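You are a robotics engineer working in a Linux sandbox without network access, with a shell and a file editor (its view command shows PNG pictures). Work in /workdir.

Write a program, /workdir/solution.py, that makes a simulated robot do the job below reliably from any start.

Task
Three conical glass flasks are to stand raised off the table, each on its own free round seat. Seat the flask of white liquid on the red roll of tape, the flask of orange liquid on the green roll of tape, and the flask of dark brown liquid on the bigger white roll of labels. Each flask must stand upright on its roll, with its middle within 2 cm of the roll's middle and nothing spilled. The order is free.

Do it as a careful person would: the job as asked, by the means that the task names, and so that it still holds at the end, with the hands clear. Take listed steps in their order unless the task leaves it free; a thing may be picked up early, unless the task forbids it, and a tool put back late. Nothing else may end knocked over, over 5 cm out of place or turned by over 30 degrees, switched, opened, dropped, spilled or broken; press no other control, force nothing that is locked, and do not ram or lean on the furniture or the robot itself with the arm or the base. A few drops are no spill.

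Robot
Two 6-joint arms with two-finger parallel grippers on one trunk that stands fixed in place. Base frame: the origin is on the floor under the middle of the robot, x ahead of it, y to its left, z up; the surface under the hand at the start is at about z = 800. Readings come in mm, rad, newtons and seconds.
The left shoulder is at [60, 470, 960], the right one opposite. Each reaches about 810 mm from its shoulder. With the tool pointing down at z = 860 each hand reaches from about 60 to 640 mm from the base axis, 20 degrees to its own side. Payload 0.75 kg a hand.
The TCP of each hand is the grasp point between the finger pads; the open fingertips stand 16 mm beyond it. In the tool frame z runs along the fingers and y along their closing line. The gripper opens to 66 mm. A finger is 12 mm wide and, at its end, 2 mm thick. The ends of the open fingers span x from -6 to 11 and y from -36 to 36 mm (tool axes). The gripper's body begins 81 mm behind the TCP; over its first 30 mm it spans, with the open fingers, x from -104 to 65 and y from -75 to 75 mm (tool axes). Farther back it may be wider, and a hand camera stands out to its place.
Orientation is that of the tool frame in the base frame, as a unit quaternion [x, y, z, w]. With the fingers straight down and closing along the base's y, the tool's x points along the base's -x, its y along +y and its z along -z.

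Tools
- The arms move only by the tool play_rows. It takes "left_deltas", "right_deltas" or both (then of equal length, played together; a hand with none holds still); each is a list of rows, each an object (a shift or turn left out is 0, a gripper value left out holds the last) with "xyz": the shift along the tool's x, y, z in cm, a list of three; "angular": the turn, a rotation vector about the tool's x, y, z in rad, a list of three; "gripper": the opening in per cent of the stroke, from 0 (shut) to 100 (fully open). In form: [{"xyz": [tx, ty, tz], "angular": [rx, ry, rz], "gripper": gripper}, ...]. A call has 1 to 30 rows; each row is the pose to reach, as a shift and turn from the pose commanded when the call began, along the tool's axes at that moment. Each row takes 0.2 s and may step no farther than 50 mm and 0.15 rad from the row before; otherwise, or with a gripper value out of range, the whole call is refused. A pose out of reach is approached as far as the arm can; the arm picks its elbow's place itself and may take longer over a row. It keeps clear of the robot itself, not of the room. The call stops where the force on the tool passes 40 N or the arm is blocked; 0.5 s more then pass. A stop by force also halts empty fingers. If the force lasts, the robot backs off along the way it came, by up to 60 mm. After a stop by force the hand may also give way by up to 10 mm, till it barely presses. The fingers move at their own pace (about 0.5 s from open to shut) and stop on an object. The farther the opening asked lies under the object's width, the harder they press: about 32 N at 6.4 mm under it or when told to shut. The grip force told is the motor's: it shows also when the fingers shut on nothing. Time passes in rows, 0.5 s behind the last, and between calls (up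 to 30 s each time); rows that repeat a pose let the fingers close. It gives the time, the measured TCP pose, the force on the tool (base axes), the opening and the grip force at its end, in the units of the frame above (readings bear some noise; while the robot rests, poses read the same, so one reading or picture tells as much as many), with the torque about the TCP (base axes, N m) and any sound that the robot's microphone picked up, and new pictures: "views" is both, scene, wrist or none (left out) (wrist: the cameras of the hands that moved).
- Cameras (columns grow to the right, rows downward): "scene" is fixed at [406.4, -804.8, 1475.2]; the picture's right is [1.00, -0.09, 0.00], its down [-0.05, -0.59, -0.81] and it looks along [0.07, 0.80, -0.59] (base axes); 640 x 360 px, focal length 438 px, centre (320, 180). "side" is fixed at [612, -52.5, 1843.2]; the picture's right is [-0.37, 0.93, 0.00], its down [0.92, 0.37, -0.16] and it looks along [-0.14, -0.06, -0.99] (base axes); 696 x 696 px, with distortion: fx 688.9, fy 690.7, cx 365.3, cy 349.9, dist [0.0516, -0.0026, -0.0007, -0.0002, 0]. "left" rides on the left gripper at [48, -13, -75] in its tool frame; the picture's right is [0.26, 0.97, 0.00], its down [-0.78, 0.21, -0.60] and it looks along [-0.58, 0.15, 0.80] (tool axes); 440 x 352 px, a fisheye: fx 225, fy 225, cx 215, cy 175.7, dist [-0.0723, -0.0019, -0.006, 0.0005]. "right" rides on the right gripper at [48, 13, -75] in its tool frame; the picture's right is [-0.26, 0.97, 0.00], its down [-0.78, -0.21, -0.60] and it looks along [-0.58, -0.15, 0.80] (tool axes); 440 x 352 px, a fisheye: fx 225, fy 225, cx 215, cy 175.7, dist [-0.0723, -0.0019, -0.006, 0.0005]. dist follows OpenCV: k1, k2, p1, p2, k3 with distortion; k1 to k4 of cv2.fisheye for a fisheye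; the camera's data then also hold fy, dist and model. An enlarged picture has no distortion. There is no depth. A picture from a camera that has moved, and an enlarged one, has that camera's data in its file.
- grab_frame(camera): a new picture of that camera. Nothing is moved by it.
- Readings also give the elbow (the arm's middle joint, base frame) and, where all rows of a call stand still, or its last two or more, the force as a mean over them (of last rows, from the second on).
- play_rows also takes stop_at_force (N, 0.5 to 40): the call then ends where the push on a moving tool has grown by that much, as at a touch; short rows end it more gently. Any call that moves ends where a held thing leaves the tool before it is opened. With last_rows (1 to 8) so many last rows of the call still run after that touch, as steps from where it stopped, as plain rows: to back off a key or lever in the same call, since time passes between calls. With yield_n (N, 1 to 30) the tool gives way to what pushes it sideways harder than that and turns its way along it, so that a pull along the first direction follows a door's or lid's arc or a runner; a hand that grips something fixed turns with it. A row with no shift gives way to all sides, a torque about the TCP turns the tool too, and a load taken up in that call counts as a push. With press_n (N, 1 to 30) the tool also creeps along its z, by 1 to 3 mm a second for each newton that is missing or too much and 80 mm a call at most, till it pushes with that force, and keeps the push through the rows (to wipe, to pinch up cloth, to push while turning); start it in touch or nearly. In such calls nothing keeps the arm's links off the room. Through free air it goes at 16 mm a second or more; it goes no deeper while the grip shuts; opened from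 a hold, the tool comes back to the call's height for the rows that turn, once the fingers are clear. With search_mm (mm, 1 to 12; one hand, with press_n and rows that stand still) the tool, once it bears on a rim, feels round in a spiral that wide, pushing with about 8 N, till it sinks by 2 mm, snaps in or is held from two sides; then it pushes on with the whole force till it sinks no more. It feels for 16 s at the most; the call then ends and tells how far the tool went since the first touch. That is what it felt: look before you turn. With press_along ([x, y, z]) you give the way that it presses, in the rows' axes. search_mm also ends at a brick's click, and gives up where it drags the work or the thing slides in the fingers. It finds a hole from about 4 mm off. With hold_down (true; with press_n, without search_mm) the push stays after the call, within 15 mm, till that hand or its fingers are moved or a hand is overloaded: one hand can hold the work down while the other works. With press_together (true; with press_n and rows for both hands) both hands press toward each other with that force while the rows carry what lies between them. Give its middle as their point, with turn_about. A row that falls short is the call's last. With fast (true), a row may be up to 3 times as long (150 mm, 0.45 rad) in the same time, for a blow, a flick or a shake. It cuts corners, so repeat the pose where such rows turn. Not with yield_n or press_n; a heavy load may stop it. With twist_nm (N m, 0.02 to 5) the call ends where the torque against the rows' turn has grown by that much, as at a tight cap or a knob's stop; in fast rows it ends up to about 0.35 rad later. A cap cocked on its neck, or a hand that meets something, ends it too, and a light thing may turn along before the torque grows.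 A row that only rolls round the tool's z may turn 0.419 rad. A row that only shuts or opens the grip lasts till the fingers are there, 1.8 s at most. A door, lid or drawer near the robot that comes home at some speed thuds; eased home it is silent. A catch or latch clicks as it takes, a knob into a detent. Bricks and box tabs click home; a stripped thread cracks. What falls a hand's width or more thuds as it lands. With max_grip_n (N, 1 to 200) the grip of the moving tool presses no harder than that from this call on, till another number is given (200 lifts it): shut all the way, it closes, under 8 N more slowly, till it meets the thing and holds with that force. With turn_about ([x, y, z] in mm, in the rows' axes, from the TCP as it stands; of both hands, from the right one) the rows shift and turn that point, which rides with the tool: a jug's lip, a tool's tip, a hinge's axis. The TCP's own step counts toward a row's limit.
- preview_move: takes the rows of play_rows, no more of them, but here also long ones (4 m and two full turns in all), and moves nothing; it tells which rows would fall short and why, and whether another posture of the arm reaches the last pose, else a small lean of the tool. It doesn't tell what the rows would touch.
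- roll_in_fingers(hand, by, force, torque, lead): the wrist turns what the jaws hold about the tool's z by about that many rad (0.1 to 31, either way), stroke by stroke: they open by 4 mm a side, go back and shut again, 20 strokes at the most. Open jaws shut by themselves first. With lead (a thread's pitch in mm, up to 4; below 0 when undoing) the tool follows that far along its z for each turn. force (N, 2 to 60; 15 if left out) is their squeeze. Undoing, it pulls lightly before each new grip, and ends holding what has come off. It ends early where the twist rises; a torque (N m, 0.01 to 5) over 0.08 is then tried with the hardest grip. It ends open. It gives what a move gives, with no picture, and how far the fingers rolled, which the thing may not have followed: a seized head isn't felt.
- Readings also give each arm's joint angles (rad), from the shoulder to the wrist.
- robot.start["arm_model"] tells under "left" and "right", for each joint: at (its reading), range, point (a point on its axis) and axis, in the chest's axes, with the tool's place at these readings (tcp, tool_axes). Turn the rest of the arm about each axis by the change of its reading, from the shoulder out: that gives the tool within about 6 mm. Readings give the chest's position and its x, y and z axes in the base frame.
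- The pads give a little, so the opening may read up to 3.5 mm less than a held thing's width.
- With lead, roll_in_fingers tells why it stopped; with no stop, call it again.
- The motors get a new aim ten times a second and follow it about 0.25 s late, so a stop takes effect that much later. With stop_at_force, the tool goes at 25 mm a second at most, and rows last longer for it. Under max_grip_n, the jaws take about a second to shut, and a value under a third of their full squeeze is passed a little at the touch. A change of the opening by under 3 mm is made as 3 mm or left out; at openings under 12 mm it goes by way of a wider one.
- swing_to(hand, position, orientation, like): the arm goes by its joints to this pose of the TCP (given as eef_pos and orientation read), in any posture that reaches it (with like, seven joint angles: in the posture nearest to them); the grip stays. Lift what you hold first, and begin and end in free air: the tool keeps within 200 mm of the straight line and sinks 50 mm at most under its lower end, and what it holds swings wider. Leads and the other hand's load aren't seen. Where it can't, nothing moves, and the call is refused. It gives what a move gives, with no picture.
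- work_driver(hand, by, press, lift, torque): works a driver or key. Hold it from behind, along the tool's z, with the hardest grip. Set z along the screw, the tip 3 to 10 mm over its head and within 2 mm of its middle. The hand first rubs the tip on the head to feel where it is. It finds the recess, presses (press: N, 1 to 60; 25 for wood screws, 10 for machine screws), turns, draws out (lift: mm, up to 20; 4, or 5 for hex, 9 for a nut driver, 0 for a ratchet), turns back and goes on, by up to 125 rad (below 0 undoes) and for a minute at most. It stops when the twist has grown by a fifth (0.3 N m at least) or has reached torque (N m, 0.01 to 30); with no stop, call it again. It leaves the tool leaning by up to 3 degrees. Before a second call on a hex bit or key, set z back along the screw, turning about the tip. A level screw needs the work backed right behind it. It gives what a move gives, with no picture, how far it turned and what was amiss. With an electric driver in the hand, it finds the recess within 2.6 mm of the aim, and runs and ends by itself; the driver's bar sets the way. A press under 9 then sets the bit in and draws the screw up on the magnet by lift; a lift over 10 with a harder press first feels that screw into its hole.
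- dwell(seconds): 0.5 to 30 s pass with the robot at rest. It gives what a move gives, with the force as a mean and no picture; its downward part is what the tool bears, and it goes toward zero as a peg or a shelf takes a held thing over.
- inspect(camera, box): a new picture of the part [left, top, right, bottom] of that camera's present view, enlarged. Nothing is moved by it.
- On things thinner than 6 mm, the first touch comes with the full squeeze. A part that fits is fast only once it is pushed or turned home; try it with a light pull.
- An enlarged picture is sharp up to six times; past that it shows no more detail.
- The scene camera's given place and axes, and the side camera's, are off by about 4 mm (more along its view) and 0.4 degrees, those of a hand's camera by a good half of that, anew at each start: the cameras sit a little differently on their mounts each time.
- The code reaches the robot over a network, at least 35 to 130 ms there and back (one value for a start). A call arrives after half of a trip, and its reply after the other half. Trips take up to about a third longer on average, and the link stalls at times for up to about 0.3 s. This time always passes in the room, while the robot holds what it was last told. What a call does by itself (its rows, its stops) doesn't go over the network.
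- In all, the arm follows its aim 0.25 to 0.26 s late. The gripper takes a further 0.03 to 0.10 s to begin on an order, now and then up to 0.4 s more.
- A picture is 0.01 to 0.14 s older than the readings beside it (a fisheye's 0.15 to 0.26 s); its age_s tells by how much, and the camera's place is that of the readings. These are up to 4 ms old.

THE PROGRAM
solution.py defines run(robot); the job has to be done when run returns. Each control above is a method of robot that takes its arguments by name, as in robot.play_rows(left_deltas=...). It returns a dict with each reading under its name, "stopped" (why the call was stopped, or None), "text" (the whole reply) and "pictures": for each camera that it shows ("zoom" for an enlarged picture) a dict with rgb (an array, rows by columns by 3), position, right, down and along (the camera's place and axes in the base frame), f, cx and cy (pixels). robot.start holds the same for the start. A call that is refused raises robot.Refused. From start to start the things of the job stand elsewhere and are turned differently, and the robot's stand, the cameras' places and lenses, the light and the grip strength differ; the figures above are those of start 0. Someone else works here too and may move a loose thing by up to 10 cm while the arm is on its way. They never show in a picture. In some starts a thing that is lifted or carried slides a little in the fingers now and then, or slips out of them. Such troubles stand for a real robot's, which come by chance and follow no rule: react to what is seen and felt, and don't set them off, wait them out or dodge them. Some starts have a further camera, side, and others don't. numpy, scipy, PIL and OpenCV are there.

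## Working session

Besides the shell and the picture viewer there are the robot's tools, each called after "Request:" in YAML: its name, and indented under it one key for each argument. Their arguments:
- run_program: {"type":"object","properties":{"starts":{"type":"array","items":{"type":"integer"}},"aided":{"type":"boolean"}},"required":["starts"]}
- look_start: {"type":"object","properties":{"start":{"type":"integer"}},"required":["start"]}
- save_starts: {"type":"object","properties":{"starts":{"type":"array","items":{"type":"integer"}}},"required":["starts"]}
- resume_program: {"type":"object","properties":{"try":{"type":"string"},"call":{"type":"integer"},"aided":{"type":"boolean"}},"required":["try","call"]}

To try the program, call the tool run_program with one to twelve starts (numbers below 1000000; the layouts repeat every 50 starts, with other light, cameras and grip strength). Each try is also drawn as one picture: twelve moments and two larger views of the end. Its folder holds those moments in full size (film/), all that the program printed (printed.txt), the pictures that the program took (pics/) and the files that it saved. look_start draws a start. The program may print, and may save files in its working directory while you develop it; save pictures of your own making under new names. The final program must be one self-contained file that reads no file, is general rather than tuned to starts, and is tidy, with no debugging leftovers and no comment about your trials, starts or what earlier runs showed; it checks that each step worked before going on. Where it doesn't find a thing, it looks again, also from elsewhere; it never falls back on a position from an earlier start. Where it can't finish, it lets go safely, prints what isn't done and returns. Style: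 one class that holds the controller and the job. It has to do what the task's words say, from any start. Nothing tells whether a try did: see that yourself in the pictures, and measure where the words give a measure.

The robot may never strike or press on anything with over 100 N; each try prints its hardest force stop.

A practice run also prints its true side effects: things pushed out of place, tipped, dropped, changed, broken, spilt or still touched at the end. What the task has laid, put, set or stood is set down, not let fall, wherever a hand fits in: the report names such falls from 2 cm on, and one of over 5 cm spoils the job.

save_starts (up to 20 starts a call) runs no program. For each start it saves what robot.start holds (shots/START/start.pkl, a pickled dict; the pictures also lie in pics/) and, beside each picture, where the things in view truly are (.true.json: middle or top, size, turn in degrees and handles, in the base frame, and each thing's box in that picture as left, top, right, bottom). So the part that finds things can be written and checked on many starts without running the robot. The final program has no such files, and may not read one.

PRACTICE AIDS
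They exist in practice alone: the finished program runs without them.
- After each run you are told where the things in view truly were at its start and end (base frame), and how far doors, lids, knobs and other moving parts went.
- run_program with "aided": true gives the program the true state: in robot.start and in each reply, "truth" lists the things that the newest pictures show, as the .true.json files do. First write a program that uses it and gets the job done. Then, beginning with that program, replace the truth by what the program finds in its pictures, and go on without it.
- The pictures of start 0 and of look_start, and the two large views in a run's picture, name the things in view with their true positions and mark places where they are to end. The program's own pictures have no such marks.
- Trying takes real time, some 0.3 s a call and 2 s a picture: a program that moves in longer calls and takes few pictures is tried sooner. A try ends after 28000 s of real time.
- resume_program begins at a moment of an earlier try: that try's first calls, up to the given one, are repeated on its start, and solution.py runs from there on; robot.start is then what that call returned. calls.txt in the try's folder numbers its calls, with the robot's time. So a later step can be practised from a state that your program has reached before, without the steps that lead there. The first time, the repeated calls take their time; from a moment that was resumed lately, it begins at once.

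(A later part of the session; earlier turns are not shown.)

```bash
cd /workdir; cat src/c_vis.py
```

```text
# ---------------------------------------------------------------- vision

# Outlines as rings (radius, height), each with the mix of red, green and blue that
# falls off across it from the inside to the outside.
LIQUID = [(39.5, 2), (40.8, 6), (36.5, 16)]
TAPE = [(30.7, 0), (30.7, 19)]
OUTLINES = {
    "white": [(LIQUID, (1, 0, 0))],
    "orange": [(LIQUID, (0.6, 0, -0.6))],
    "dark": [(LIQUID, (0, -1.5, 0))],
    "red": [(TAPE, (0.7, -0.7, 0)), ([(16.8, 19)], (-0.7, 0, 0))],
    "green": [(TAPE, (0, 2, -2.5)), ([(16.8, 19)], (-0.7, 0, 0))],
    "label": [([(39.7, 0), (39.7, 40)], (1, 0, 0)), ([(13.1, 40)], (0, 0, -0.8))],
}
# A flask's rim shows as two thin dark lines: radius, height, weight.
RIM = [(18.6, 144.5, 0.62), (15.9, 141.5, 0.38)]
# The coloured face of each thing: height, inner radius, outer radius.
FACE = {"white": (10, 0, 38), "orange": (10, 0, 38), "dark": (10, 0, 38),
        "red": (15, 19, 31), "green": (15, 19, 31), "label": (32, 15, 40)}
CIRCLE = np.array([(np.cos(a), np.sin(a), 0) for a in np.radians(np.arange(0, 360, 5))])
CELL = 3.0
GRID = np.stack(np.meshgrid(np.arange(240, 960, CELL), np.arange(-720, 720, CELL),
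                            [0.0], indexing="ij"), -1)[:, :, 0]


def make_view(picture):
    """A picture with its camera, and its colours as multiples of the table's colour."""
    view = {key: picture.get(key) for key in ("f", "fy", "cx", "cy", "dist", "model")}
    axes = np.column_stack([picture["right"], picture["down"], picture["along"]])
    view["axes"] = Rotation.from_matrix(axes).as_matrix()
    view["place"] = np.array(picture["position"], float)
    rgb = picture["rgb"].astype(np.float32)
    middle = GRID[(np.abs(GRID[..., 1]) < 400) & (np.abs(GRID[..., 0] - 580) < 220)]
    table = sample(rgb, project(view, middle[None, ::7] + TABLE_Z * UP))[0]
    table = table[np.isfinite(table[:, 0])]
    if len(table) < 50:
        table = rgb.reshape(-1, 3)
    table = table[table[:, 1] >= 0.6 * np.percentile(table[:, 1], 80)]
    view["colour"] = rgb / np.maximum(np.median(table, axis=0), 1).astype(np.float32)
    grey = cv2.GaussianBlur(view["colour"].mean(2), (0, 0), 0.6)
    filled = cv2.morphologyEx(grey, cv2.MORPH_CLOSE,
                              cv2.getStructuringElement(cv2.MORPH_ELLIPSE, (7, 7)))
    view["lines"] = np.minimum((filled - grey) / (filled + 0.3) / 0.15, 1)
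    return view


def project(view, points):
    """Pixel columns and rows of points in the base frame; NaN behind the camera."""
    x, y, z = np.moveaxis((points - view["place"]) @ view["axes"], -1, 0)
    z, k = np.where(z > 1, z, np.nan), view["dist"]
    a, b = x / z, y / z
    r2 = a * a + b * b + 1e-12
    if view["model"] == "fisheye":
        angle = np.arctan(np.sqrt(r2))
        scale = angle * np.polyval([*k[::-1], 1], angle ** 2) / np.sqrt(r2)
        a, b = a * scale, b * scale
    elif k is not None:
        scale = np.where(r2 < 2, np.polyval([k[4], k[1], k[0], 1], r2), np.nan)
        a, b = (a * scale + 2 * k[2] * a * b + k[3] * (r2 + 2 * a * a),
                b * scale + 2 * k[3] * a * b + k[2] * (r2 + 2 * b * b))
    return np.stack([view["cx"] + view["f"] * a, view["cy"] + (view["fy"] or view["f"]) * b],
                    -1) - 0.5


def sample(image, pixels):
    """The image at a two-dimensional array of pixels; NaN outside it."""
    pixels = np.nan_to_num(pixels, nan=-9.0).clip(-9, 9999).astype(np.float32)
    return cv2.remap(image, pixels, None, cv2.INTER_LINEAR,
                     borderMode=cv2.BORDER_CONSTANT, borderValue=(np.nan,) * 4)


def ramp(value, low, high):
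    return np.clip((value - low) / (high - low), 0, 1)


def likeness(name, colour):
    """How much each pixel has the colour of the named thing, from 0 to 1."""
    red, green, blue = np.moveaxis(np.log(colour + 0.02), -1, 0)
    warm, yellow = red - green, green - blue
    if name == "red":
        return ramp(warm - yellow, 0.45, 0.75) * ramp(red, -0.4, -0.1)
    if name == "orange":
        return ramp(yellow, 0.2, 0.35) * ramp(warm, 0.1, 0.25) * ramp(red, 0.0, 0.15)
    if name == "green":
        return ramp(yellow - warm, 0.15, 0.35)
    if name == "dark":
        return ramp(-np.maximum(red, green), 0.15, 0.5)
    seen = np.nan_to_num(red, nan=0.0)
    level = cv2.medianBlur(np.uint8(np.clip(128 + 100 * seen, 98, 255)), 51) / 100 - 1.28
    headroom = np.clip(np.percentile(seen, 99.9) - level, 0.1, 0.5)
    return ramp((red - level) / headroom, 0.3, 0.7) * ramp(-yellow, -0.25, -0.1)


def ring_mean(image, inner, outer):
    steps = np.arange(-int(outer / CELL), int(outer / CELL) + 1) * CELL
    radius = np.hypot(steps[:, None], steps)
    kernel = ((radius >= inner) & (radius <= outer)).astype(np.float32)
    return cv2.filter2D(image, -1, kernel / kernel.sum(), borderType=cv2.BORDER_CONSTANT)


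def candidates(view, name, level, near=None, within=np.inf):
    """Places on that level where a patch has the thing's colour and size, best first."""
    height, inner, outer = FACE[name]
    colour = sample(view["colour"], project(view, GRID + (level + height) * UP))
    like = np.nan_to_num(likeness(name, colour)).astype(np.float32)
    score = ring_mean(like, inner + 2 * bool(inner), outer - 3)
    score -= ring_mean(like, outer + 8, outer + 22)
    if name == "white":
        score *= ramp(ring_mean(like, 0, 16), 0.6, 0.9)
    if near is not None:
        score[np.linalg.norm(GRID[..., :2] - near[:2], axis=-1) > within] = 0
    found = []
    while len(found) < 6 and score.max() > 0.3:
        cell = np.unravel_index(score.argmax(), score.shape)
        found.append((GRID[cell] + level * UP, score[cell]))
        score[np.linalg.norm(GRID - GRID[cell], axis=-1) < 45] = 0
    return found


def ray_frame(direction):
    along = unit(direction)
    across = unit(np.cross(along, [0.6, 0.8, 0.01]))
    return np.column_stack([across, np.cross(along, across), along])


def outline(view, foot, rings, frame):
    """Evenly spaced points on the silhouette of a stack of rings, and their outward normals."""
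    points = np.concatenate([foot + radius * CIRCLE + height * UP for radius, height in rings])
    local = (points - view["place"]) @ frame
    flat = np.float32(1000 * local[:, :2] / local[:, 2:])
    hull = cv2.convexHull(flat, returnPoints=False)[:, 0]
    hull = np.append(hull, hull[0])
    run = np.append(0, np.cumsum(np.linalg.norm(np.diff(flat[hull], axis=0), axis=1)))
    even = np.linspace(0, run[-1], len(CIRCLE), endpoint=False)
    points = np.column_stack([np.interp(even, run, column) for column in points[hull].T])
    pixels = project(view, points)
    tangent = np.roll(pixels, -1, 0) - np.roll(pixels, 1, 0)
    normals = unit(tangent[:, ::-1] * [1, -1])
    return points, normals * np.sign(np.nansum(normals * (pixels - np.nanmean(pixels, axis=0))))


def edge_profiles(view, shape, foot, frame, offsets):
    """For each outline point: the edge strength at these offsets along its normal, and
    how many pixels it moves outward for each mm that the thing moves along the frame."""
    strengths, slopes = [], []
    for index, (rings, mix) in enumerate(OUTLINES[shape]):
        points, normals = outline(view, foot, rings, frame)
        pixels = project(view, points)
        slopes.append(np.column_stack([
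            np.sum((project(view, points + axis) - pixels) * normals, 1) for axis in frame.T]))
        probes = pixels[:, None] + offsets[:, None] * normals[:, None]
        inside = sample(view["colour"], probes - normals[:, None])
        outside = sample(view["colour"], probes + normals[:, None])
        strength = (inside - outside) @ np.array(mix, np.float32)
        if index == 0:
            beyond = sample(view["colour"], probes + 3 * normals[:, None])
            strength[(beyond[..., 1] < 0.42) & (beyond[..., 2] > beyond[..., 1])] = 0
        strengths.append(strength)
    return np.nan_to_num(np.concatenate(strengths)), np.nan_to_num(np.concatenate(slopes))


def trace(view, shape, foot, span=12.0, depth=0.12):
    """Fit a shape to the edges within span of a guess and within that share of its range.

    Gives the foot, its covariance, the line of sight and the share of the outline found.
    """
    height = np.mean([ring[1] for ring in OUTLINES[shape][0][0]])
    sight = foot + height * UP - view["place"]
    distance, frame = np.linalg.norm(sight), ray_frame(sight)
    if distance < 50 or not frame[:, 2] @ view["axes"][:, 2] > 0.35:
        return None
    per_mm = view["f"] / distance
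    size = OUTLINES[shape][0][0][0][0] * per_mm
    step = max(0.7, span * per_mm / 14)
    reach = 1.5 * span * per_mm + depth * size + 3
    offsets = np.arange(-reach, reach, 0.5)
    strength, slope = edge_profiles(view, shape, foot, frame, offsets)
    peaks = strength.max(1).reshape(len(OUTLINES[shape]), -1)
    strong = np.repeat(np.maximum(np.percentile(peaks, 60, axis=1), 0.15), peaks.shape[1])
    votes = cv2.GaussianBlur(np.clip(strength / strong[:, None], 0, 1), (0, 1), step)
    sideways = np.linspace(-span, span, 2 * int(np.ceil(span * per_mm / step)) + 1)
    ranges = distance * np.linspace(-depth, depth, 2 * int(np.ceil(depth * size / 0.7)) + 1)
    shifts = np.array(list(itertools.product(sideways, sideways, ranges)))
    columns = np.clip(np.rint(2 * (shifts @ slope.T + reach)).astype(int), 0, len(offsets) - 1)
    foot = foot + frame @ shifts[votes[np.arange(len(votes)), columns].sum(1).argmax()]

    offsets = np.arange(-2.5, 2.6, 0.25)
    prior = np.diag([0.01, 0.01, 1 / (depth * distance) ** 2])
    for tolerance in (2.0, 1.5, 1.2):
        strength, slope = edge_profiles(view, shape, foot, frame, offsets)
        peak = strength.max(1)
        crest = np.maximum(strength - 0.7 * peak[:, None], 0)
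        miss = crest @ offsets / (crest.sum(1) + 1e-9)
        weight = ramp(peak / strong, 0.15, 0.45) * ramp(-np.abs(miss), -tolerance, -tolerance / 2)
        normal = slope.T @ (weight[:, None] * slope)
        foot = foot + frame @ np.linalg.solve(normal + prior, slope.T @ (weight * miss))
    # Neighbouring edge points err alike, so a whole outline counts as a few of them.
    covariance = np.linalg.inv(normal * 20 / len(weight) + prior)
    covariance += np.diag([0.5, 0.5, 0.012 * distance]) ** 2
    return {"foot": foot, "covariance": frame @ covariance @ frame.T,
            "ray": unit(foot + height * UP - view["place"]),
            "support": min(part.mean() for part in np.split(weight, len(OUTLINES[shape])))}


def trace_rim(view, foot, span=10.0, depth=0.06, up=UP):
    """Like trace, for the rim of a flask whose axis points up that way."""
    sight = foot + RIM[0][1] * up - view["place"]
    distance, frame = np.linalg.norm(sight), ray_frame(sight)
    if distance < 40 or not frame[:, 2] @ view["axes"][:, 2] > 0.35:
        return None
    circle = CIRCLE[::2] @ ray_frame(up).T

    def darkness(lines, feet, grown=0.0):
        return sum(weight * np.nan_to_num(sample(lines, project(
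            view, feet[:, None] + (radius + grown) * circle + height * up))).mean(1)
            for radius, height, weight in RIM)

    pixel = distance / view["f"]
    coarse = max(pixel, span / 12)
    for reach, step, far, blur in ((span, coarse, depth * distance, 0.5 * coarse / pixel),
                                   (1.3 * coarse, coarse / 4, depth * distance / 3, 0.1)):
        sideways = np.linspace(-reach, reach, 2 * int(reach / step + 0.5) + 1)
        shifts = np.array(list(itertools.product(sideways, sideways, np.linspace(-far, far, 9))))
        feet = foot + shifts @ frame.T
        foot = feet[darkness(cv2.GaussianBlur(view["lines"], (0, 0), blur), feet).argmax()]
    support = darkness(view["lines"], foot[None]) - darkness(view["lines"], foot[None], 3 + 4 * pixel)
    spread = [0.5 + 0.4 * pixel] * 2 + [distance * (0.012 + 0.03 * pixel)]
    return {"foot": foot, "covariance": frame @ np.diag(spread) ** 2 @ frame.T,
            "ray": unit(foot + RIM[0][1] * up - view["place"]), "support": support[0]}


def on_level(sighting, level):
    """Where the line of sight puts the foot if the thing stands on that level."""
    return sighting["foot"] + sighting["ray"] * (level - sighting["foot"][2]) / sighting["ray"][2]


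def find(view, name, level, near=None, within=np.inf, depth=0.02):
    """The best sighting of a thing that stands on that level, or None."""
    best = None
    for guess, score in candidates(view, name, level, near, within):
        seen = trace(view, name, guess, depth=depth)
        if seen is None or seen["support"] < 0.5:
            continue
        seen["place"], seen["merit"] = on_level(seen, level), seen["support"] + score
        if name == "white" and (near is None or apart(near, guess) > 40):
            # Other things are white and round as well, but have a core or lack a rim.
            roll = trace(view, "label", on_level(seen, level + 12) - 12 * UP)
            rim = trace_rim(view, seen["place"], depth=depth)
            if (roll and roll["support"] > 0.6) or not rim or rim["support"] < 0.25:
                continue
        if best is None or seen["merit"] > best["merit"]:
            best = seen
    return best


def skewed(view, skew):
    """The view after its camera is turned about the view's pivot and shifted."""
    rotation, pivot = turn(skew[:3]), view["pivot"] + skew[3:]
    return {**view, "axes": rotation @ view["axes"], "pivot": pivot,
            "place": pivot + rotation @ (view["place"] - view["pivot"])}


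def tie_to_map(pivot, sightings, places, spread):
    """The turn about the pivot and the shift that bring a camera's sightings onto the map.

    sightings are pairs of a name and a sighting. Each thing may be a little off its mapped
    place, and a few may be far off. Also gives the things' fitted places.
    """
    names = sorted({name for name, _ in sightings})
    whiten = [np.linalg.inv(np.linalg.cholesky(seen["covariance"])) for _, seen in sightings]

    def fitted(x):
        return {name: places[name] + np.append(off, 0)
                for name, off in zip(names, x[6:].reshape(-1, 2))}

    def residuals(x):
        back, feet = turn(x[:3]).T, fitted(x)
        misses = [w @ (pivot + back @ (feet[name] - pivot - x[3:6]) - seen["foot"])
                  for (name, seen), w in zip(sightings, whiten)]
        misses += list(x[6:].reshape(-1, 2) / 2.5)
        damped = [m * np.sqrt(np.log1p(m @ m / 9 + 1e-9) / (m @ m / 9 + 1e-9)) for m in misses]
        return np.concatenate([x[:6] / spread, *damped])

    starts = [np.zeros(6 + 2 * len(names))]
    for name, seen in sightings:
        starts.append(starts[0].copy())
        starts[-1][6 + 2 * names.index(name):][:2] = (seen["foot"] - places[name])[:2]
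    scale = np.append(spread, np.full(2 * len(names), 5.0))
    best = min((least_squares(residuals, x, x_scale=scale, max_nfev=40) for x in starts),
               key=lambda fit: fit.cost)
    return best.x[:6], fitted(best.x)
```

```bash
cd /workdir; cat src/d_job.py
```

```text
# ---------------------------------------------------------------- controller and job

class FlaskSeater:
    """Works with one hand at a time. A step that goes wrong raises RuntimeError."""

    def __init__(self, robot):
        self.robot = robot
        self.reading = robot.start
        chest = np.array(robot.start["chest position"])
        self.arms = {hand: read_arm(robot.start["arm_model"][hand], chest) for hand in OUTWARD}
        self.fixed = [camera for camera in ("side", "scene") if camera in robot.start["pictures"]]
        # The turn and shift from what each hand or fixed camera reports to the map.
        self.skew = {camera: np.zeros(6) for camera in [*OUTWARD, *self.fixed]}
        # How far each joint's aim has to run ahead of it, going down and going up.
        self.slack = {hand: np.zeros((2, 7)) for hand in OUTWARD}
        self.places = {}
        self.hand = self.aim = None
        self.held = self.hang = self.upright = None

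    # ------------------------------------------------------------ moving

    def read_pose(self):
        return (np.array(self.reading[self.hand + "_eef_pos"]),
                Rotation.from_quat(self.reading[self.hand + "_orientation"]).as_matrix())

    def pose(self):
        """The hand's pose on the map."""
        (place, axes), skew = self.read_pose(), self.skew[self.hand]
        return place + skew[3:], turn(skew[:3]) @ axes

    def lead(self):
        """How far the joints' aims lie ahead of the joints."""
        places, axes = zip(self.read_pose(), self.aim)
        joints = arm_postures(self.arms[self.hand], np.array(places), np.array(axes))[0]
        return np.diff(np.unwrap(joints, axis=0), axis=0)[0]

    def swing(self, place, axes):
        like = arm_postures(self.arms[self.hand], place[None], axes[None])[0][0]
        self.reading = self.robot.swing_to(
            hand=self.hand, position=place.tolist(), like=like.tolist(),
            orientation=Rotation.from_matrix(axes).as_quat().tolist())
        self.aim = self.read_pose() if self.reading["stopped"] else (place, axes)

    def play(self, aims, **extra):
        for first in range(0, len(aims), 30):
            part, (start, frame) = aims[first:first + 30], self.aim
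            rows = [{"xyz": (frame.T @ (place - start) / 10).tolist(),
                     "angular": (frame.T @ turn_between(frame, axes)).tolist(), **extra}
                    for place, axes in part]
            self.reading = self.robot.play_rows(**{self.hand + "_deltas": rows})
            if self.reading["stopped"] or "out of reach" in self.reading["text"]:
                self.aim = self.read_pose()
                raise RuntimeError(self.reading["stopped"] or "a pose is out of reach")
            self.aim = part[-1]

    def glide(self, poses, step=15.0):
        """Move through poses on the map, with each joint's aim led by its slack."""
        arm, skew, slack = self.arms[self.hand], self.skew[self.hand], self.slack[self.hand]
        places, axes = between([self.pose(), *poses], step, step / 300)
        joints = np.unwrap(arm_postures(arm, places - skew[3:], turn(-skew[:3]) @ axes)[0], axis=0)
        moves, leads = np.diff(joints, axis=0), [self.lead()]
        for move in moves:
            leads.append(np.clip(leads[-1], np.where(move > 0.002, slack[1], -np.inf),
                                 np.where(move < -0.002, slack[0], np.inf)))
        aims = zip(*arm_poses(arm, joints[1:] + leads[1:]))
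        self.play(list(zip(*between([self.aim, *aims], 48.0, 0.145)))[1:])
        if step <= 15:
            run, lead = moves[-3:].sum(0), 0.85 * self.lead()
            slack[0] = np.where(run < -0.02, lead, slack[0])
            slack[1] = np.where(run > 0.02, lead, slack[1])

    def settle(self, pose, tolerance):
        """Go to a pose on the map, and make up for what the soft joints leave undone."""
        for _ in range(4):
            self.glide([pose])
            if np.linalg.norm(self.pose()[0] - pose[0]) < tolerance:
                return
        if np.linalg.norm(self.pose()[0] - pose[0]) > 10:
            raise RuntimeError("the hand does not get to its place")

    def travel(self, place, axes):
        """Go by the level that is clear of all things."""
        start, start_axes = self.pose()
        self.glide([(at_level(start, max(start[2], TRANSIT_Z)), start_axes),
                    (at_level(place, TRANSIT_Z), axes)], 35.0)

    def grip(self, opening):
        self.play([self.aim] * 2, gripper=opening)

    def park_pose(self):
        side, shoulder = OUTWARD[self.hand], self.arms[self.hand]["shoulder"]
        return at_level(shoulder + [260, 90 * side, 0], TRANSIT_Z), grip_axes(0.6 * side, PITCHES[0])

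    def take_up(self, hand):
        """Work with this hand from now on; it starts out parked."""
        self.hand = hand
        self.swing(*self.park_pose())

    # ------------------------------------------------------------ looking

    def view(self, camera):
        view = make_view(self.robot.grab_frame(camera=camera)["pictures"][camera])
        view["pivot"] = self.read_pose()[0] if camera == self.hand else view["place"]
        return skewed(view, self.skew[camera])

    def tie(self, camera, view, sightings, doubt):
        """Correct a camera's skew, which is in doubt by that many mm, by things on the map."""
        sightings = [(name, seen) for name, seen in sightings if seen and seen["support"] > 0.4]
        spread = doubt * np.repeat([1 / 250 if camera == self.hand else 1 / 600, 1.0], 3)
        change, feet = tie_to_map(view["pivot"], sightings, self.places, spread)
        skew = self.skew[camera]
        skew[:3] = Rotation.from_matrix(turn(change[:3]) @ turn(skew[:3])).as_rotvec()
        skew[3:] += change[3:]
        return skewed(view, change), feet

    def spot(self, views, name, level, near, within):
        """Put a thing on the map if one of the views shows it there."""
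        sightings = [seen for view in views
                     if (seen := find(view, name, level, near, within)) is not None]
        if sightings:
            self.places[name] = max(sightings, key=lambda seen: (
                seen["merit"] - 2 * seen["ray"][2]
                + 2 * (near is not None and apart(seen["place"], near) < 15)))["place"]
        return bool(sightings)

    def spot_on_table(self, views, name):
        if name in self.places:
            return self.spot(views, name, TABLE_Z, self.places[name], MOVE_RANGE)
        return self.spot(views, name, TABLE_Z, None, np.inf)

    def seat_top(self, flask, places=None):
        seat = SEAT_OF[flask]
        return (places or self.places)[seat] + HEIGHT[seat] * UP

    def survey(self, views=None):
        """Bring the map up to date, by default with the fixed cameras; gives what is missing."""
        views = views or [self.view(camera) for camera in self.fixed]
        missing = set()
        for flask, seat in SEAT_OF.items():
            if not self.spot_on_table(views, seat):
                top = self.seat_top(flask) if seat in self.places else None
                if top is not None and flask != self.held and self.spot(views, flask, top[2], top, 40):
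                    continue
                missing.add(seat)
            if flask != self.held and not self.spot_on_table(views, flask):
                missing.add(flask)
        return missing

    def tie_fixed_cameras(self):
        for camera in self.fixed:
            view = self.view(camera)
            sightings = [(name, find(view, name, TABLE_Z)) for name in self.places]
            self.survey([self.tie(camera, view, sightings, 6.0)[0]])

    def look(self, doubt):
        """Tie the hand to the map by its camera; gives the view and the feet of what it shows."""
        view = self.view(self.hand)
        covered = [seat for flask, seat in SEAT_OF.items()
                   if self.places.get(flask, 0 * UP)[2] > TABLE_Z]
        ranges = {name: np.linalg.norm(place - view["place"])
                  for name, place in self.places.items() if name not in covered}
        sightings = [(name, find(view, name, self.places[name][2], self.places[name],
                                 15 + doubt * (1 + distance / 150), 0.04 + doubt / 150))
                     for name, distance in ranges.items()]
        view, feet = self.tie(self.hand, view, sightings, doubt)
        sightings = [(name, trace(view, name, foot, 4.0, 0.04)) for name, foot in feet.items()]
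        sightings += [(name, trace_rim(view, feet.get(name, self.places[name]), 14.0, 0.1))
                      for name in SEAT_OF if ranges.get(name, np.inf) < 330]
        return self.tie(self.hand, view, sightings, doubt)

    def search(self, missing):
        """Look for things with the hand cameras, from several places; gives what stays missing."""
        for hand, across in itertools.product(OUTWARD, (0, 250)):
            if not missing:
                break
            self.take_up(hand)
            place = np.array([400.0, across * OUTWARD[hand], TRANSIT_Z])
            heading = bearing(self.arms[hand]["shoulder"], place) + 0.7 * OUTWARD[hand]
            self.travel(place, grip_axes(heading, PITCHES[0]))
            missing = missing & self.survey([self.look(15.0)[0]])
            self.travel(*self.park_pose())
        return missing

    # ------------------------------------------------------------ planning

    def room(self, hand, poses, solids, laden=False):
        return path_room(self.arms[hand], self.skew[hand], poses, solids, laden)

    def best_axes(self, hand, pitch, foot, solids, back):
        """The heading with most room to hold a flask at that place: its score and the axes."""
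        neck, found = foot + GRIP_HEIGHT * UP, []
        for offset in np.radians(np.arange(12, 80, 6)):
            axes = grip_axes(bearing(self.arms[hand]["shoulder"], neck) + OUTWARD[hand] * offset, pitch)
            poses = [(neck + CLEARANCE * UP, axes), (neck, axes), (neck - back * axes[:, 2], axes)]
            found.append((min(self.room(hand, poses, solids), 35.0) - 6 * abs(offset - 0.6), axes))
        return max(found, key=lambda option: option[0])

    def best_route(self, hand, pitch, foot, axes, flask, places):
        """The way of a held flask to a stop short of its seat: its score, and feet with axes."""
        solids = cylinders({name: place for name, place in places.items() if name != flask})
        top = self.seat_top(flask, places)
        score, end_axes = self.best_axes(hand, pitch, top, solids, WITHDRAWAL)
        mid_axes, hover = turn(turn_between(axes, end_axes) / 2) @ axes, top + CLEARANCE * UP
        options = sorted((8 * abs(swerve) + 0.06 * abs(bulge) + 0.2 * lift, swerve, bulge, lift)
                         for swerve in np.arange(-4, 5) * 0.4 for bulge in (0, -50, 50, -100, 100)
                         for lift in (0, HEIGHT["label"] - HEIGHT["red"]))
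        best = -np.inf, None
        for cost, swerve, bulge, lift in options if score > -np.inf else []:
            if best[0] >= 25 - cost:
                break
            level = TABLE_Z + HEIGHT["red"] + CLEARANCE + lift
            start = at_level(foot, level)
            stop = at_level(top + LAST_LOOK * ahead(bearing(top, foot) + swerve), level)
            via = (start + stop) / 2 + bulge * ahead(bearing(start, stop) + np.pi / 2)
            route = [(start, axes), (via, mid_axes), (stop, end_axes),
                     (at_level(stop, hover[2]), end_axes), (hover, end_axes)]
            poses = [(point + GRIP_HEIGHT * UP, frame) for point, frame in route]
            room = min(self.room(hand, poses[:3], solids, True), 25,
                       self.room(hand, poses[2:], solids, True) + 7)
            if room - cost > best[0]:
                best = room - cost, route
        return best[0] + 0.1 * score - max(15 - score, 0), best[1]

    def plan_flask(self, flask, places):
        """The best way to take a flask for its seat: score, hand, pitch and axes."""
        solids = cylinders({name: place for name, place in places.items() if name != flask})
        plans = [(-np.inf,)]
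        for (rank, pitch), hand in itertools.product(enumerate(PITCHES), OUTWARD):
            if rank and max(plan[0] for plan in plans) > 10:
                break
            score, axes = self.best_axes(hand, pitch, places[flask], solids, STANDOFF)
            if score > 0:
                route = self.best_route(hand, pitch, places[flask], axes, flask, places)[0]
                plans.append((route + 0.1 * score - max(15 - score, 0) - rank, hand, pitch, axes))
        return max(plans, key=lambda plan: plan[0])

    def plan(self, flasks):
        """The flask to begin with so that all have most room, and its hand, pitch and axes."""
        plans, orders = {}, []
        for order in itertools.permutations(flasks):
            places, scores = dict(self.places), []
            for index, flask in enumerate(order):
                key = flask, frozenset(order[:index])
                if key not in plans:
                    plans[key] = self.plan_flask(flask, places)
                scores.append(max(plans[key][0], -50))
                places[flask] = self.seat_top(flask)
            if scores and scores[0] > -50:
                orders.append((min(scores) + 0.3 * sum(scores), order[0]))
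        if not orders:
            return None
        flask = max(orders)[1]
        return (flask, *plans[flask, frozenset()][1:])

    # ------------------------------------------------------------ handling

    def sight_flask(self, flask, planned, doubt):
        feet = self.look(doubt)[1]
        if flask not in feet or apart(feet[flask], planned) > 15:
            raise RuntimeError(f"the {TITLE[flask]} is not where it was")
        self.places[flask] = feet[flask]
        return feet[flask] + GRIP_HEIGHT * UP

    def pick(self, flask, axes):
        planned = self.places[flask]
        self.travel(planned - STANDOFF * axes[:, 2], axes)
        for distance, doubt in ((STANDOFF, 15.0), (45.0, 6.0), (0.0, 4.0)):
            self.settle((self.sight_flask(flask, planned, doubt) - distance * axes[:, 2], axes),
                        3.5 + distance / 20)
        for _ in range(3):
            neck = self.sight_flask(flask, planned, 4.0)
            if np.linalg.norm(neck - self.pose()[0]) < 4.5:
                break
            self.settle((neck, axes), 3.0)
        place, axes = self.pose()
        if np.linalg.norm(neck - place) > 8:
            raise RuntimeError("the fingers do not get round the neck")
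        self.held, self.upright = flask, axes.T @ UP
        self.hang = axes.T @ (self.places[flask] - place) * [1, 0, 1]
        self.grip(0)
        self.check_hold()

    def holds(self):
        width = self.reading[self.hand + "_gripper_width"]
        return self.held is not None and NECK_WIDTHS[0] < width < NECK_WIDTHS[1]

    def foot(self):
        """Where the held flask's foot is."""
        place, axes = self.pose()
        return place + axes @ self.hang

    def holding(self, foot, axes):
        """The hand's pose that puts the held flask's foot there."""
        return foot - axes @ self.hang, axes

    def check_hold(self):
        """Make sure that the flask is in the fingers, and follow it if it has slid."""
        if not self.holds():
            raise RuntimeError("the fingers do not hold the neck")
        view, (place, axes) = self.view(self.hand), self.pose()
        rim = trace_rim(view, self.foot(), 14.0, 0.18, axes @ self.upright)
        if rim and rim["support"] > 0.4:
            self.hang = axes.T @ (rim["foot"] - place)

    def carry(self, flask, pitch):
        """Bring the flask over its seat, looking for the seat anew on the way."""
        seat = SEAT_OF[flask]
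        for _ in range(4):
            planned = self.places[seat]
            route = self.best_route(self.hand, pitch, self.foot(), self.pose()[1], flask, self.places)[1]
            if route is None:
                raise RuntimeError(f"there is no way to the {TITLE[seat]}")
            for leg in (route[:1], route[1:3], route[3:]):
                if leg[-1] is route[-1]:
                    leg[-1] = self.seat_top(flask) + CLEARANCE * UP, leg[-1][1]
                if len(leg) > 1:
                    self.glide([self.holding(*point) for point in leg])
                else:
                    self.settle(self.holding(*leg[0]), 6.0)
                self.check_hold()
                views = [self.view(camera) for camera in self.fixed]
                self.survey(views)
                if apart(self.places[seat], planned) > 12:
                    break
                self.follow_flask(views)
            else:
                return route[-1][1]
        raise RuntimeError(f"the {TITLE[seat]} does not stay in place")

    def follow_flask(self, views):
        """Correct the hand's skew by where the fixed cameras see the flask in it."""
        foot = self.foot()
        for view in views:
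            seen = find(view, self.held, foot[2], foot, 30)
            if seen and seen["support"] > 0.6:
                self.skew[self.hand][3:] += seen["ray"][2] ** 2 * (seen["place"] - foot)
                return

    def set_down(self, spot, axes):
        """Lower the flask in small steps until it is borne at about that spot's height."""
        self.settle(self.holding(spot + CLEARANCE * UP, axes), 5.0)
        self.glide([self.holding(spot + 7 * UP, axes)])
        free_aim, stalls = self.aim, 0
        while stalls < (2 if self.foot()[2] < spot[2] + 2 else 4):
            place, before = self.pose()[0], self.foot()[2]
            if before < spot[2] - 10:
                raise RuntimeError("nothing bears the flask")
            self.glide([(place - 4 * UP, self.pose()[1])])
            stalls = stalls + 1 if before - self.foot()[2] < 1.2 else 0
            if not stalls:
                free_aim = self.aim
        if self.foot()[2] > spot[2] + 12:
            raise RuntimeError("the flask meets something too high")
        self.play([free_aim])
        self.places[self.held] = at_level(self.foot(), spot[2])
        self.held = None

    def put_aside(self):
        """Stand the held flask on the nearest free spot of the table."""
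        foot, axes = self.foot(), self.pose()[1]
        solids = cylinders({name: place for name, place in self.places.items() if name != self.held})
        level = max(foot[2], TABLE_Z + HEIGHT["label"] + CLEARANCE)
        for distance, swerve in itertools.product(range(0, 241, 30), (0, 0.6, -0.6, 1.2, -1.2)):
            spot = at_level(foot + distance * ahead(np.pi + swerve), TABLE_Z)
            route = [at_level(foot, level), at_level(spot, level), spot]
            if self.room(self.hand, [(point + GRIP_HEIGHT * UP, axes) for point in route], solids, True) > 12:
                self.glide([self.holding(point, axes) for point in route[:2]])
                return self.set_down(spot, axes)
        raise RuntimeError("there is no free spot for the flask")

    def clear(self):
        """Put down what the hand holds, open it, and take it out of the way."""
        for _ in range(3):
            try:
                if self.holds():
                    self.put_aside()
                if self.held:
                    self.places[self.held], self.held = at_level(self.foot(), TABLE_Z), None
                self.grip(100)
                place, axes = self.pose()
                if place[2] < TRANSIT_Z - 50:
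                    self.glide([(place - WITHDRAWAL * axes[:, 2], axes)])
                return self.travel(*self.park_pose())
            except (RuntimeError, self.robot.Refused) as trouble:
                print(f"While clearing the {self.hand} hand: {trouble}")

    # ------------------------------------------------------------ the job

    def unseated(self, missing):
        """The flasks that are not known to stand well on their seats."""
        return [flask for flask, seat in SEAT_OF.items() if {flask, seat} & missing
                or self.places[flask][2] == TABLE_Z
                or apart(self.places[flask], self.places[seat]) > WELL_SEATED]

    def run(self):
        for self.hand in OUTWARD:
            place, axes = self.park_pose()
            self.swing(place + [0, -90 * OUTWARD[self.hand], 30], self.read_pose()[1])
            self.swing(place, axes)
        self.tie_fixed_cameras()
        for rounds_left in range(ROUNDS, -1, -1):
            missing = self.search(self.survey())
            left = self.unseated(missing)
            plan = self.plan([flask for flask in left if not {flask, SEAT_OF[flask]} & missing]) if left else None
            if plan is None or not rounds_left:
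                break
            flask, hand, pitch, axes = plan
            try:
                self.take_up(hand)
                self.pick(flask, axes)
                axes = self.carry(flask, pitch)
                self.set_down(self.seat_top(flask), axes)
            except (RuntimeError, self.robot.Refused) as trouble:
                print(f"With the {TITLE[flask]}: {trouble}")
            self.clear()
        for flask in left:
            print(f"Not done: the {TITLE[flask]} is not seated on the {TITLE[SEAT_OF[flask]]}.")
        if not left:
            print("All three flasks are seated.")


def run(robot):
    FlaskSeater(robot).run()
```

```bash
cd /workdir; cat src/e_dev.py; cat rim_dev2.py; cat lib.py data.py dbg_hold.py dbg_clutter.py mkheld.py
```

```text
# ---- dev only
import pickle, time
from scipy.optimize import linear_sum_assignment
np.set_printoptions(precision=1, suppress=True, linewidth=220)
NO_SIDE = False
import builtins
DETAIL = []
def print(*a):
    line = ' '.join(str(x) for x in a); DETAIL.append(line)
    if line.lstrip().startswith(('**', 'With', 'While', 'Not', 'All', 'RESULT')): builtins.print(line)
KIND = {'conical flask': ['dark', 'orange', 'white'], 'insulating tape': ['green', 'red'], 'label roll': ['label']}
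class Spy:
    def __init__(self, robot):
        self.r = robot; self.start = robot.start; self.Refused = robot.Refused; self.T = {}; self.tilt = {}; self.job = None; self.clock = 0; self.log = []; self.other = {}
        self.fresh = set()
        self.note(robot.start)
    def note(self, rep):
        self.clock = rep.get('clock', self.clock); j = self.job
        th = rep.get('truth') or []
        for kind, names in KIND.items():
            ts = [t for t in th if t['name'] == kind]
            if not ts: continue
            feet = []
            for t in ts:
                c = np.array(t['centre'], float); feet.append(np.array([c[0], c[1], c[2] - (72 if 'flask' in kind else t['size'][2] / 2)]))
            if names[0] not in self.T:
                if len(ts) == len(names):
                    for n, f in zip(names, sorted(feet, key=lambda f: f[1])): self.T[n] = f
                continue
            ref = [j.foot() if j and j.held == n else self.T[n] for n in names]
            D = np.array([[np.sqrt(apart(a, b)) for a in ref] for b in feet])
            for i, k in zip(*linear_sum_assignment(D)):
                n = names[k]
                if j and n != j.held and n != getattr(j, 'just', None) and np.linalg.norm(self.T[n] - feet[i]) > 6:
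                    print(f'  ** MOVED {n} {self.T[n]} -> {feet[i]} tilt {ts[i]["tilt"]} t {self.clock} tcp {j.read_pose()[0]} dist {np.linalg.norm(j.read_pose()[0] - self.T[n]):.0f} held {j.held}')
                self.T[n] = feet[i]; self.tilt[n] = ts[i]['tilt']; self.fresh.add(n)
        for t in th:
            if t['name'] not in KIND and 'centre' in t:
                o = self.other.setdefault(t['name'], t['centre'])
                if np.linalg.norm(np.subtract(o, t['centre'])) > 4: print('  ** OTHER MOVED', t['name'], o, t['centre'], self.clock); self.other[t['name']] = t['centre']
    def __getattr__(self, name):
        def call(**kw):
            rep = getattr(self.r, name)(**kw); self.note(rep); j = self.job
            if name in ('grab_frame', 'inspect'):
                self.log.append(dict(cam=kw['camera'], pic=next(iter(rep['pictures'].values())), hand=j.hand, read=j.read_pose(), skew={k: v.copy() for k, v in j.skew.items()},
                                     places=dict(j.places), T=dict(self.T), tilt=dict(self.tilt), held=j.held, hang=j.hang, upright=j.upright, clock=self.clock, stage=j.stage))
            else:
                self.fresh = set()
                odd = [(k, rep[k]) for k in rep if k not in self.start and k not in ('pictures', 'truth') and 'allow a turn' not in k and 'mean force' not in k]
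                if rep['stopped'] or odd: print('  ** STOP', self.clock, rep['stopped'], odd)
            return rep
        return call
class Dev(FlaskSeater):
    stage = ''
    def err(self, n):
        return self.places[n] - self.robot.T[n] if n in self.robot.T and n in self.places else None
    def plan(self, flasks):
        t = time.process_time(); p = super().plan(flasks); self.just = None
        print('MAP', ' '.join(f'{n}{self.places[n].round()}' + (f'e{self.err(n)[:2].round()}' if self.robot.T else '') for n in self.places).replace('.', ''))
        if p: print('PLAN', p[0], p[1], 'pitch', round(np.degrees(p[2])), 'head', round(np.degrees(bearing([0, 0], p[3][:, 2]))), 't', self.robot.clock, 'cpu %.1f' % (time.process_time() - t))
        return p
    def survey(self, views=None):
        m = super().survey(views)
        if m and not self.held: print('  missing', m)
        self.last_missing = m
        return m
    def look(self, doubt):
        self.stage = 'look'; v, feet = super().look(doubt); s = self.skew[self.hand]
        print(f'  look {doubt:.0f} rot', np.degrees(s[:3]), 'shift', s[3:], ' '.join(f'{n}:{apart(f, self.places[n]):.0f}' for n, f in feet.items()))
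        self.stage = ''
        return v, feet
    def settle(self, pose, tol):
        self.errs = []; self.quiet = True
        try: super().settle(pose, tol)
        finally: self.quiet = False; print('  settle', *self.errs)
    quiet = False
    def glide(self, poses, step=15.0):
        super().glide(poses, step)
        e = self.pose()[0] - poses[-1][0]
        if self.quiet: self.errs.append(e)
        elif self.stage == 'down': self.zs.append(self.foot()[2])
        elif step <= 15: print('  glide', e)
    def check_hold(self):
        h0 = self.hang; super().check_hold(); self.just = self.held
        neck = self.hang + GRIP_HEIGHT * self.upright
        if np.linalg.norm(h0 - self.hang) > 7: print('  ** SLID', self.held, self.hang - h0, 't', self.robot.clock)
        print('  hold w', self.reading[self.hand + '_gripper_width'], 'neck', neck, 'NO RIM' if h0 is self.hang else '', 'slid %.1f' % np.linalg.norm(h0 - self.hang), 'foot', self.foot(), 't', self.robot.clock)
    def follow_flask(self, views):
        f0 = self.foot(); super().follow_flask(views); T = self.robot.T; s = SEAT_OF[self.held]
        print('    follow', self.foot() - f0, 'missing', self.last_missing or '', *(('rel err', self.foot() - T[self.held] - self.err(s), 'tilt', self.robot.tilt[self.held]) if self.held in self.robot.fresh else ()))
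    def set_down(self, spot, axes):
        self.zs = []; self.stage = 'down'
        try: super().set_down(spot, axes)
        finally: self.stage = ''; print('  down', np.array(self.zs) - spot[2], 'xy', (self.foot() - spot)[:2])
def run(robot):
    spy = Spy(robot); job = Dev(spy); spy.job = job
    if NO_SIDE: job.fixed = ['scene']
    try: job.run()
    finally:
        pickle.dump(spy.log, open('log.pkl', 'wb'))
        if spy.T: print('RESULT', *[f'{f}: {apart(spy.T[f], spy.T[s]):.0f} (est {apart(job.places[f], job.places[s]):.0f}) z {spy.T[f][2] - 800:.0f} tilt {spy.tilt[f]};' for f, s in SEAT_OF.items()], 't', spy.clock)
        open('detail.txt', 'w').write('\n'.join(DETAIL))
from lib import *
from dbg_hold import *
import sys,time
D=pickle.load(open('tmp/held.pkl','rb'))
def lines(v,sat,k):
    grey = cv2.GaussianBlur(v["colour"].mean(2), (0, 0), 0.6)
    filled = cv2.morphologyEx(grey, cv2.MORPH_CLOSE, cv2.getStructuringElement(cv2.MORPH_ELLIPSE, (k, k)))
    return np.minimum((filled - grey) / (filled + 0.3) / sat, 1)
def rim2(view, foot, span, depth, up, geo):
    sight = foot + RIM[0][1] * up - view["place"]
    distance, frame = np.linalg.norm(sight), ray_frame(sight)
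    circle = CIRCLE[::2] @ ray_frame(up).T
    def darkness(lines, feet):
        d=[np.nan_to_num(sample(lines, project(view, feet[:, None] + radius * circle + height * up))).mean(1) for radius, height, w in RIM]
        return np.sqrt(d[0]*d[1]) if geo else .62*d[0]+.38*d[1]
    pixel = distance / view["f"]; step=max(pixel,span/12)
    box=np.array([span,span,depth*distance]); cell=step*np.array([1,1,0.6*distance/RIM[0][0]])
    for blur in (0.5*step/pixel,0.1):
        shifts=np.array(list(itertools.product(*(np.linspace(-b,b,2*int(b/c+.5)+1) if b>c/2 else [0] for b,c in zip(box,cell)))))
        feet=foot+shifts@frame.T; dk=darkness(cv2.GaussianBlur(view["lines"], (0, 0), blur), feet)
        if blur!=.1: base=np.median(dk)
        foot=feet[dk.argmax()]
        box,cell=np.minimum(box,cell*1.25),cell/4
    return foot,dk.max()-base
for sat,k,geo in ((.15,7,0),(.15,7,1),(.08,7,1),(.08,5,1),(.05,5,1)):
    out=[]; t=time.time()
    for l in D[::1]:
        v=mkview(l); v['lines']=lines(v,sat,k); sk=l['skew'][l['hand']]; R=turn(sk[:3])@l['read'][1]; p=l['read'][0]+sk[3:]
        up=R@l['upright']; f,s=rim2(v,p-(128+11)*up,16,.27,up,geo)
        out.append([*(R.T@(f+128*up-p)),s,(f-l['T'][l['held']])[2]])
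    O=np.array(out); key=[(l['run'],l['held']) for l in D]
    dev=np.array([np.linalg.norm(O[i,:3]-np.median(O[[k==key[i] for k in key],:3],axis=0)) for i in range(len(D))])
    print(sat,k,geo,'dev50/90',np.percentile(dev,[50,90]).round(2),'n>3.5:',(dev>3.5).sum(),'sup pct',np.percentile(O[:,3],[0,2,10,50]).round(2).tolist(),'z err',np.percentile(O[:,4],[2,10,50,90,98]),'%.2fs'%((time.time()-t)/len(D)))
    print('    ',[(D[i]['run'][-4:],D[i]['clock'],round(O[i,4]),round(O[i,3],2)) for i in range(len(D)) if abs(O[i,4])>6.5].__repr__().replace('np.float64',''))
import warnings; warnings.simplefilter('ignore')
exec(open('src/a_head.py').read()+open('src/b_geom.py').read()+open('src/c_vis.py').read()+open('src/d_job.py').read())
from data import *
from mont import mont
np.set_printoptions(precision=1,suppress=True,linewidth=200)
def draw(im,view,shape,foot,col=(0,0,255),S=1):
    fr=ray_frame(foot+UP*np.mean([r[1] for r in OUTLINES[shape][0][0]])-view['place'])
    for rings,mix in OUTLINES[shape]:
        q=project(view,outline(view,foot,rings,fr,36)[0])
        for p in q[np.isfinite(q[:,0])]: cv2.circle(im,tuple(np.int32((p+.5)*S)),1,col,-1)
import pickle, json, glob, numpy as np
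def truth(i):
    al={}
    for f in glob.glob(f'shots/{i}/pics/*.true.json'):
        for th in json.load(open(f))['things']: al[(th['name'],tuple(th['centre']))]=th
    fl=sorted([k[1] for k in al if k[0]=='conical flask'],key=lambda c:c[1])
    tp=sorted([k[1] for k in al if k[0]=='insulating tape'],key=lambda c:c[1])
    lb=[k[1] for k in al if k[0]=='label roll']
    d=dict(dark=fl[0],orange=fl[1],white=fl[2],green=tp[0],red=tp[1],label=lb[0])
    return {k:np.array([v[0],v[1],800.]) for k,v in d.items()}
def start(i): return pickle.load(open(f'shots/{i}/start.pkl','rb'))
from lib import *
import sys
def held_shots(run):
    L=pickle.load(open(run+'/log.pkl','rb'))
    return [l for l in L if l['held'] and l['cam']==l['hand'] and l['stage']!='look']
def mkview(l):
    v=make_view(l['pic']); v['pivot']=l['read'][0] if l['cam']==l['hand'] else v['place']
    return skewed(v,l['skew'][l['cam']])
if __name__=='__main__':
  ims=[]
  for s,ts in ((8,(23.5,25.9,30.8,197.1)),(15,(125.4,127.8)),(16,(98.6,100.0)),(10,(130.6,133.2)),(7,(62.3,128.4))):
    for l in held_shots(f'runs/008_start{s}'):
        if min(abs(l['clock']-t) for t in ts)>.05: continue
        v=mkview(l); sk=l['skew'][l['hand']]; R=turn(sk[:3])@l['read'][1]; p=l['read'][0]+sk[3:]
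        up=R@l['upright']; r=trace_rim(v,p+R@l['hang'],14,.18,up)
        im=cv2.resize(l['pic']['rgb'][:,:,::-1],None,fx=1.5,fy=1.5,interpolation=cv2.INTER_CUBIC)
        for q in project(v,r['foot']+144.5*up+18.6*CIRCLE[::3]@ray_frame(up).T): cv2.circle(im,tuple(np.int32((q+.5)*1.5)),1,(0,0,255),-1)
        im=im[100:440,150:490].copy(); cv2.putText(im,f"{s} t{l['clock']} sup {r['support']:.2f}",(5,20),0,.6,(0,255,255),2); ims.append(im)
  cv2.imwrite('tmp/a.png',mont(ims,4))
from lib import *
from dbg_hold import mkview
def edges(view):
    colour=cv2.GaussianBlur(np.log(view['colour']+.1),(0,0),1.0)
    gy,gx=np.gradient(colour,axis=(0,1))
    return np.hypot(gx,gy).max(2).astype(np.float32)
ims=[]
for s in (4,6,7,9,11,12,13,15):
    L=pickle.load(open(f'runs/008_start{s}/log.pkl','rb'))
    for l in L[2:4]:
        v=mkview(l); e=sample(edges(v),project(v,GRID+800*UP))
        im=cv2.cvtColor(np.uint8(np.nan_to_num(e/0.04*255,nan=60).clip(0,255)),cv2.COLOR_GRAY2BGR)
        im[np.nan_to_num(e)>.02,0]=0
        b=l['places']['orange']+[330,0,0]
        cv2.circle(im,(int((b[1]+720)/3),int((b[0]-240)/3)),13,(0,0,255),1)
        ims.append(im)
cv2.imwrite('tmp/a.png',mont(ims,4))
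from lib import *
from dbg_hold import *
D=[]
for run in sorted(glob.glob('runs/00[78]_*'))+sorted(glob.glob('runs/009_*')):
    L=pickle.load(open(run+'/log.pkl','rb')); k=0
    for i,l in enumerate(L):
        if l['held'] and l['cam']==l['hand'] and l['stage']!='look':
            k+=1
            if '009' in run and k%5: continue
            l=dict(l); l['run']=run[5:]; D.append(l)
pickle.dump(D,open('tmp/held.pkl','wb')); print(len(D))
```

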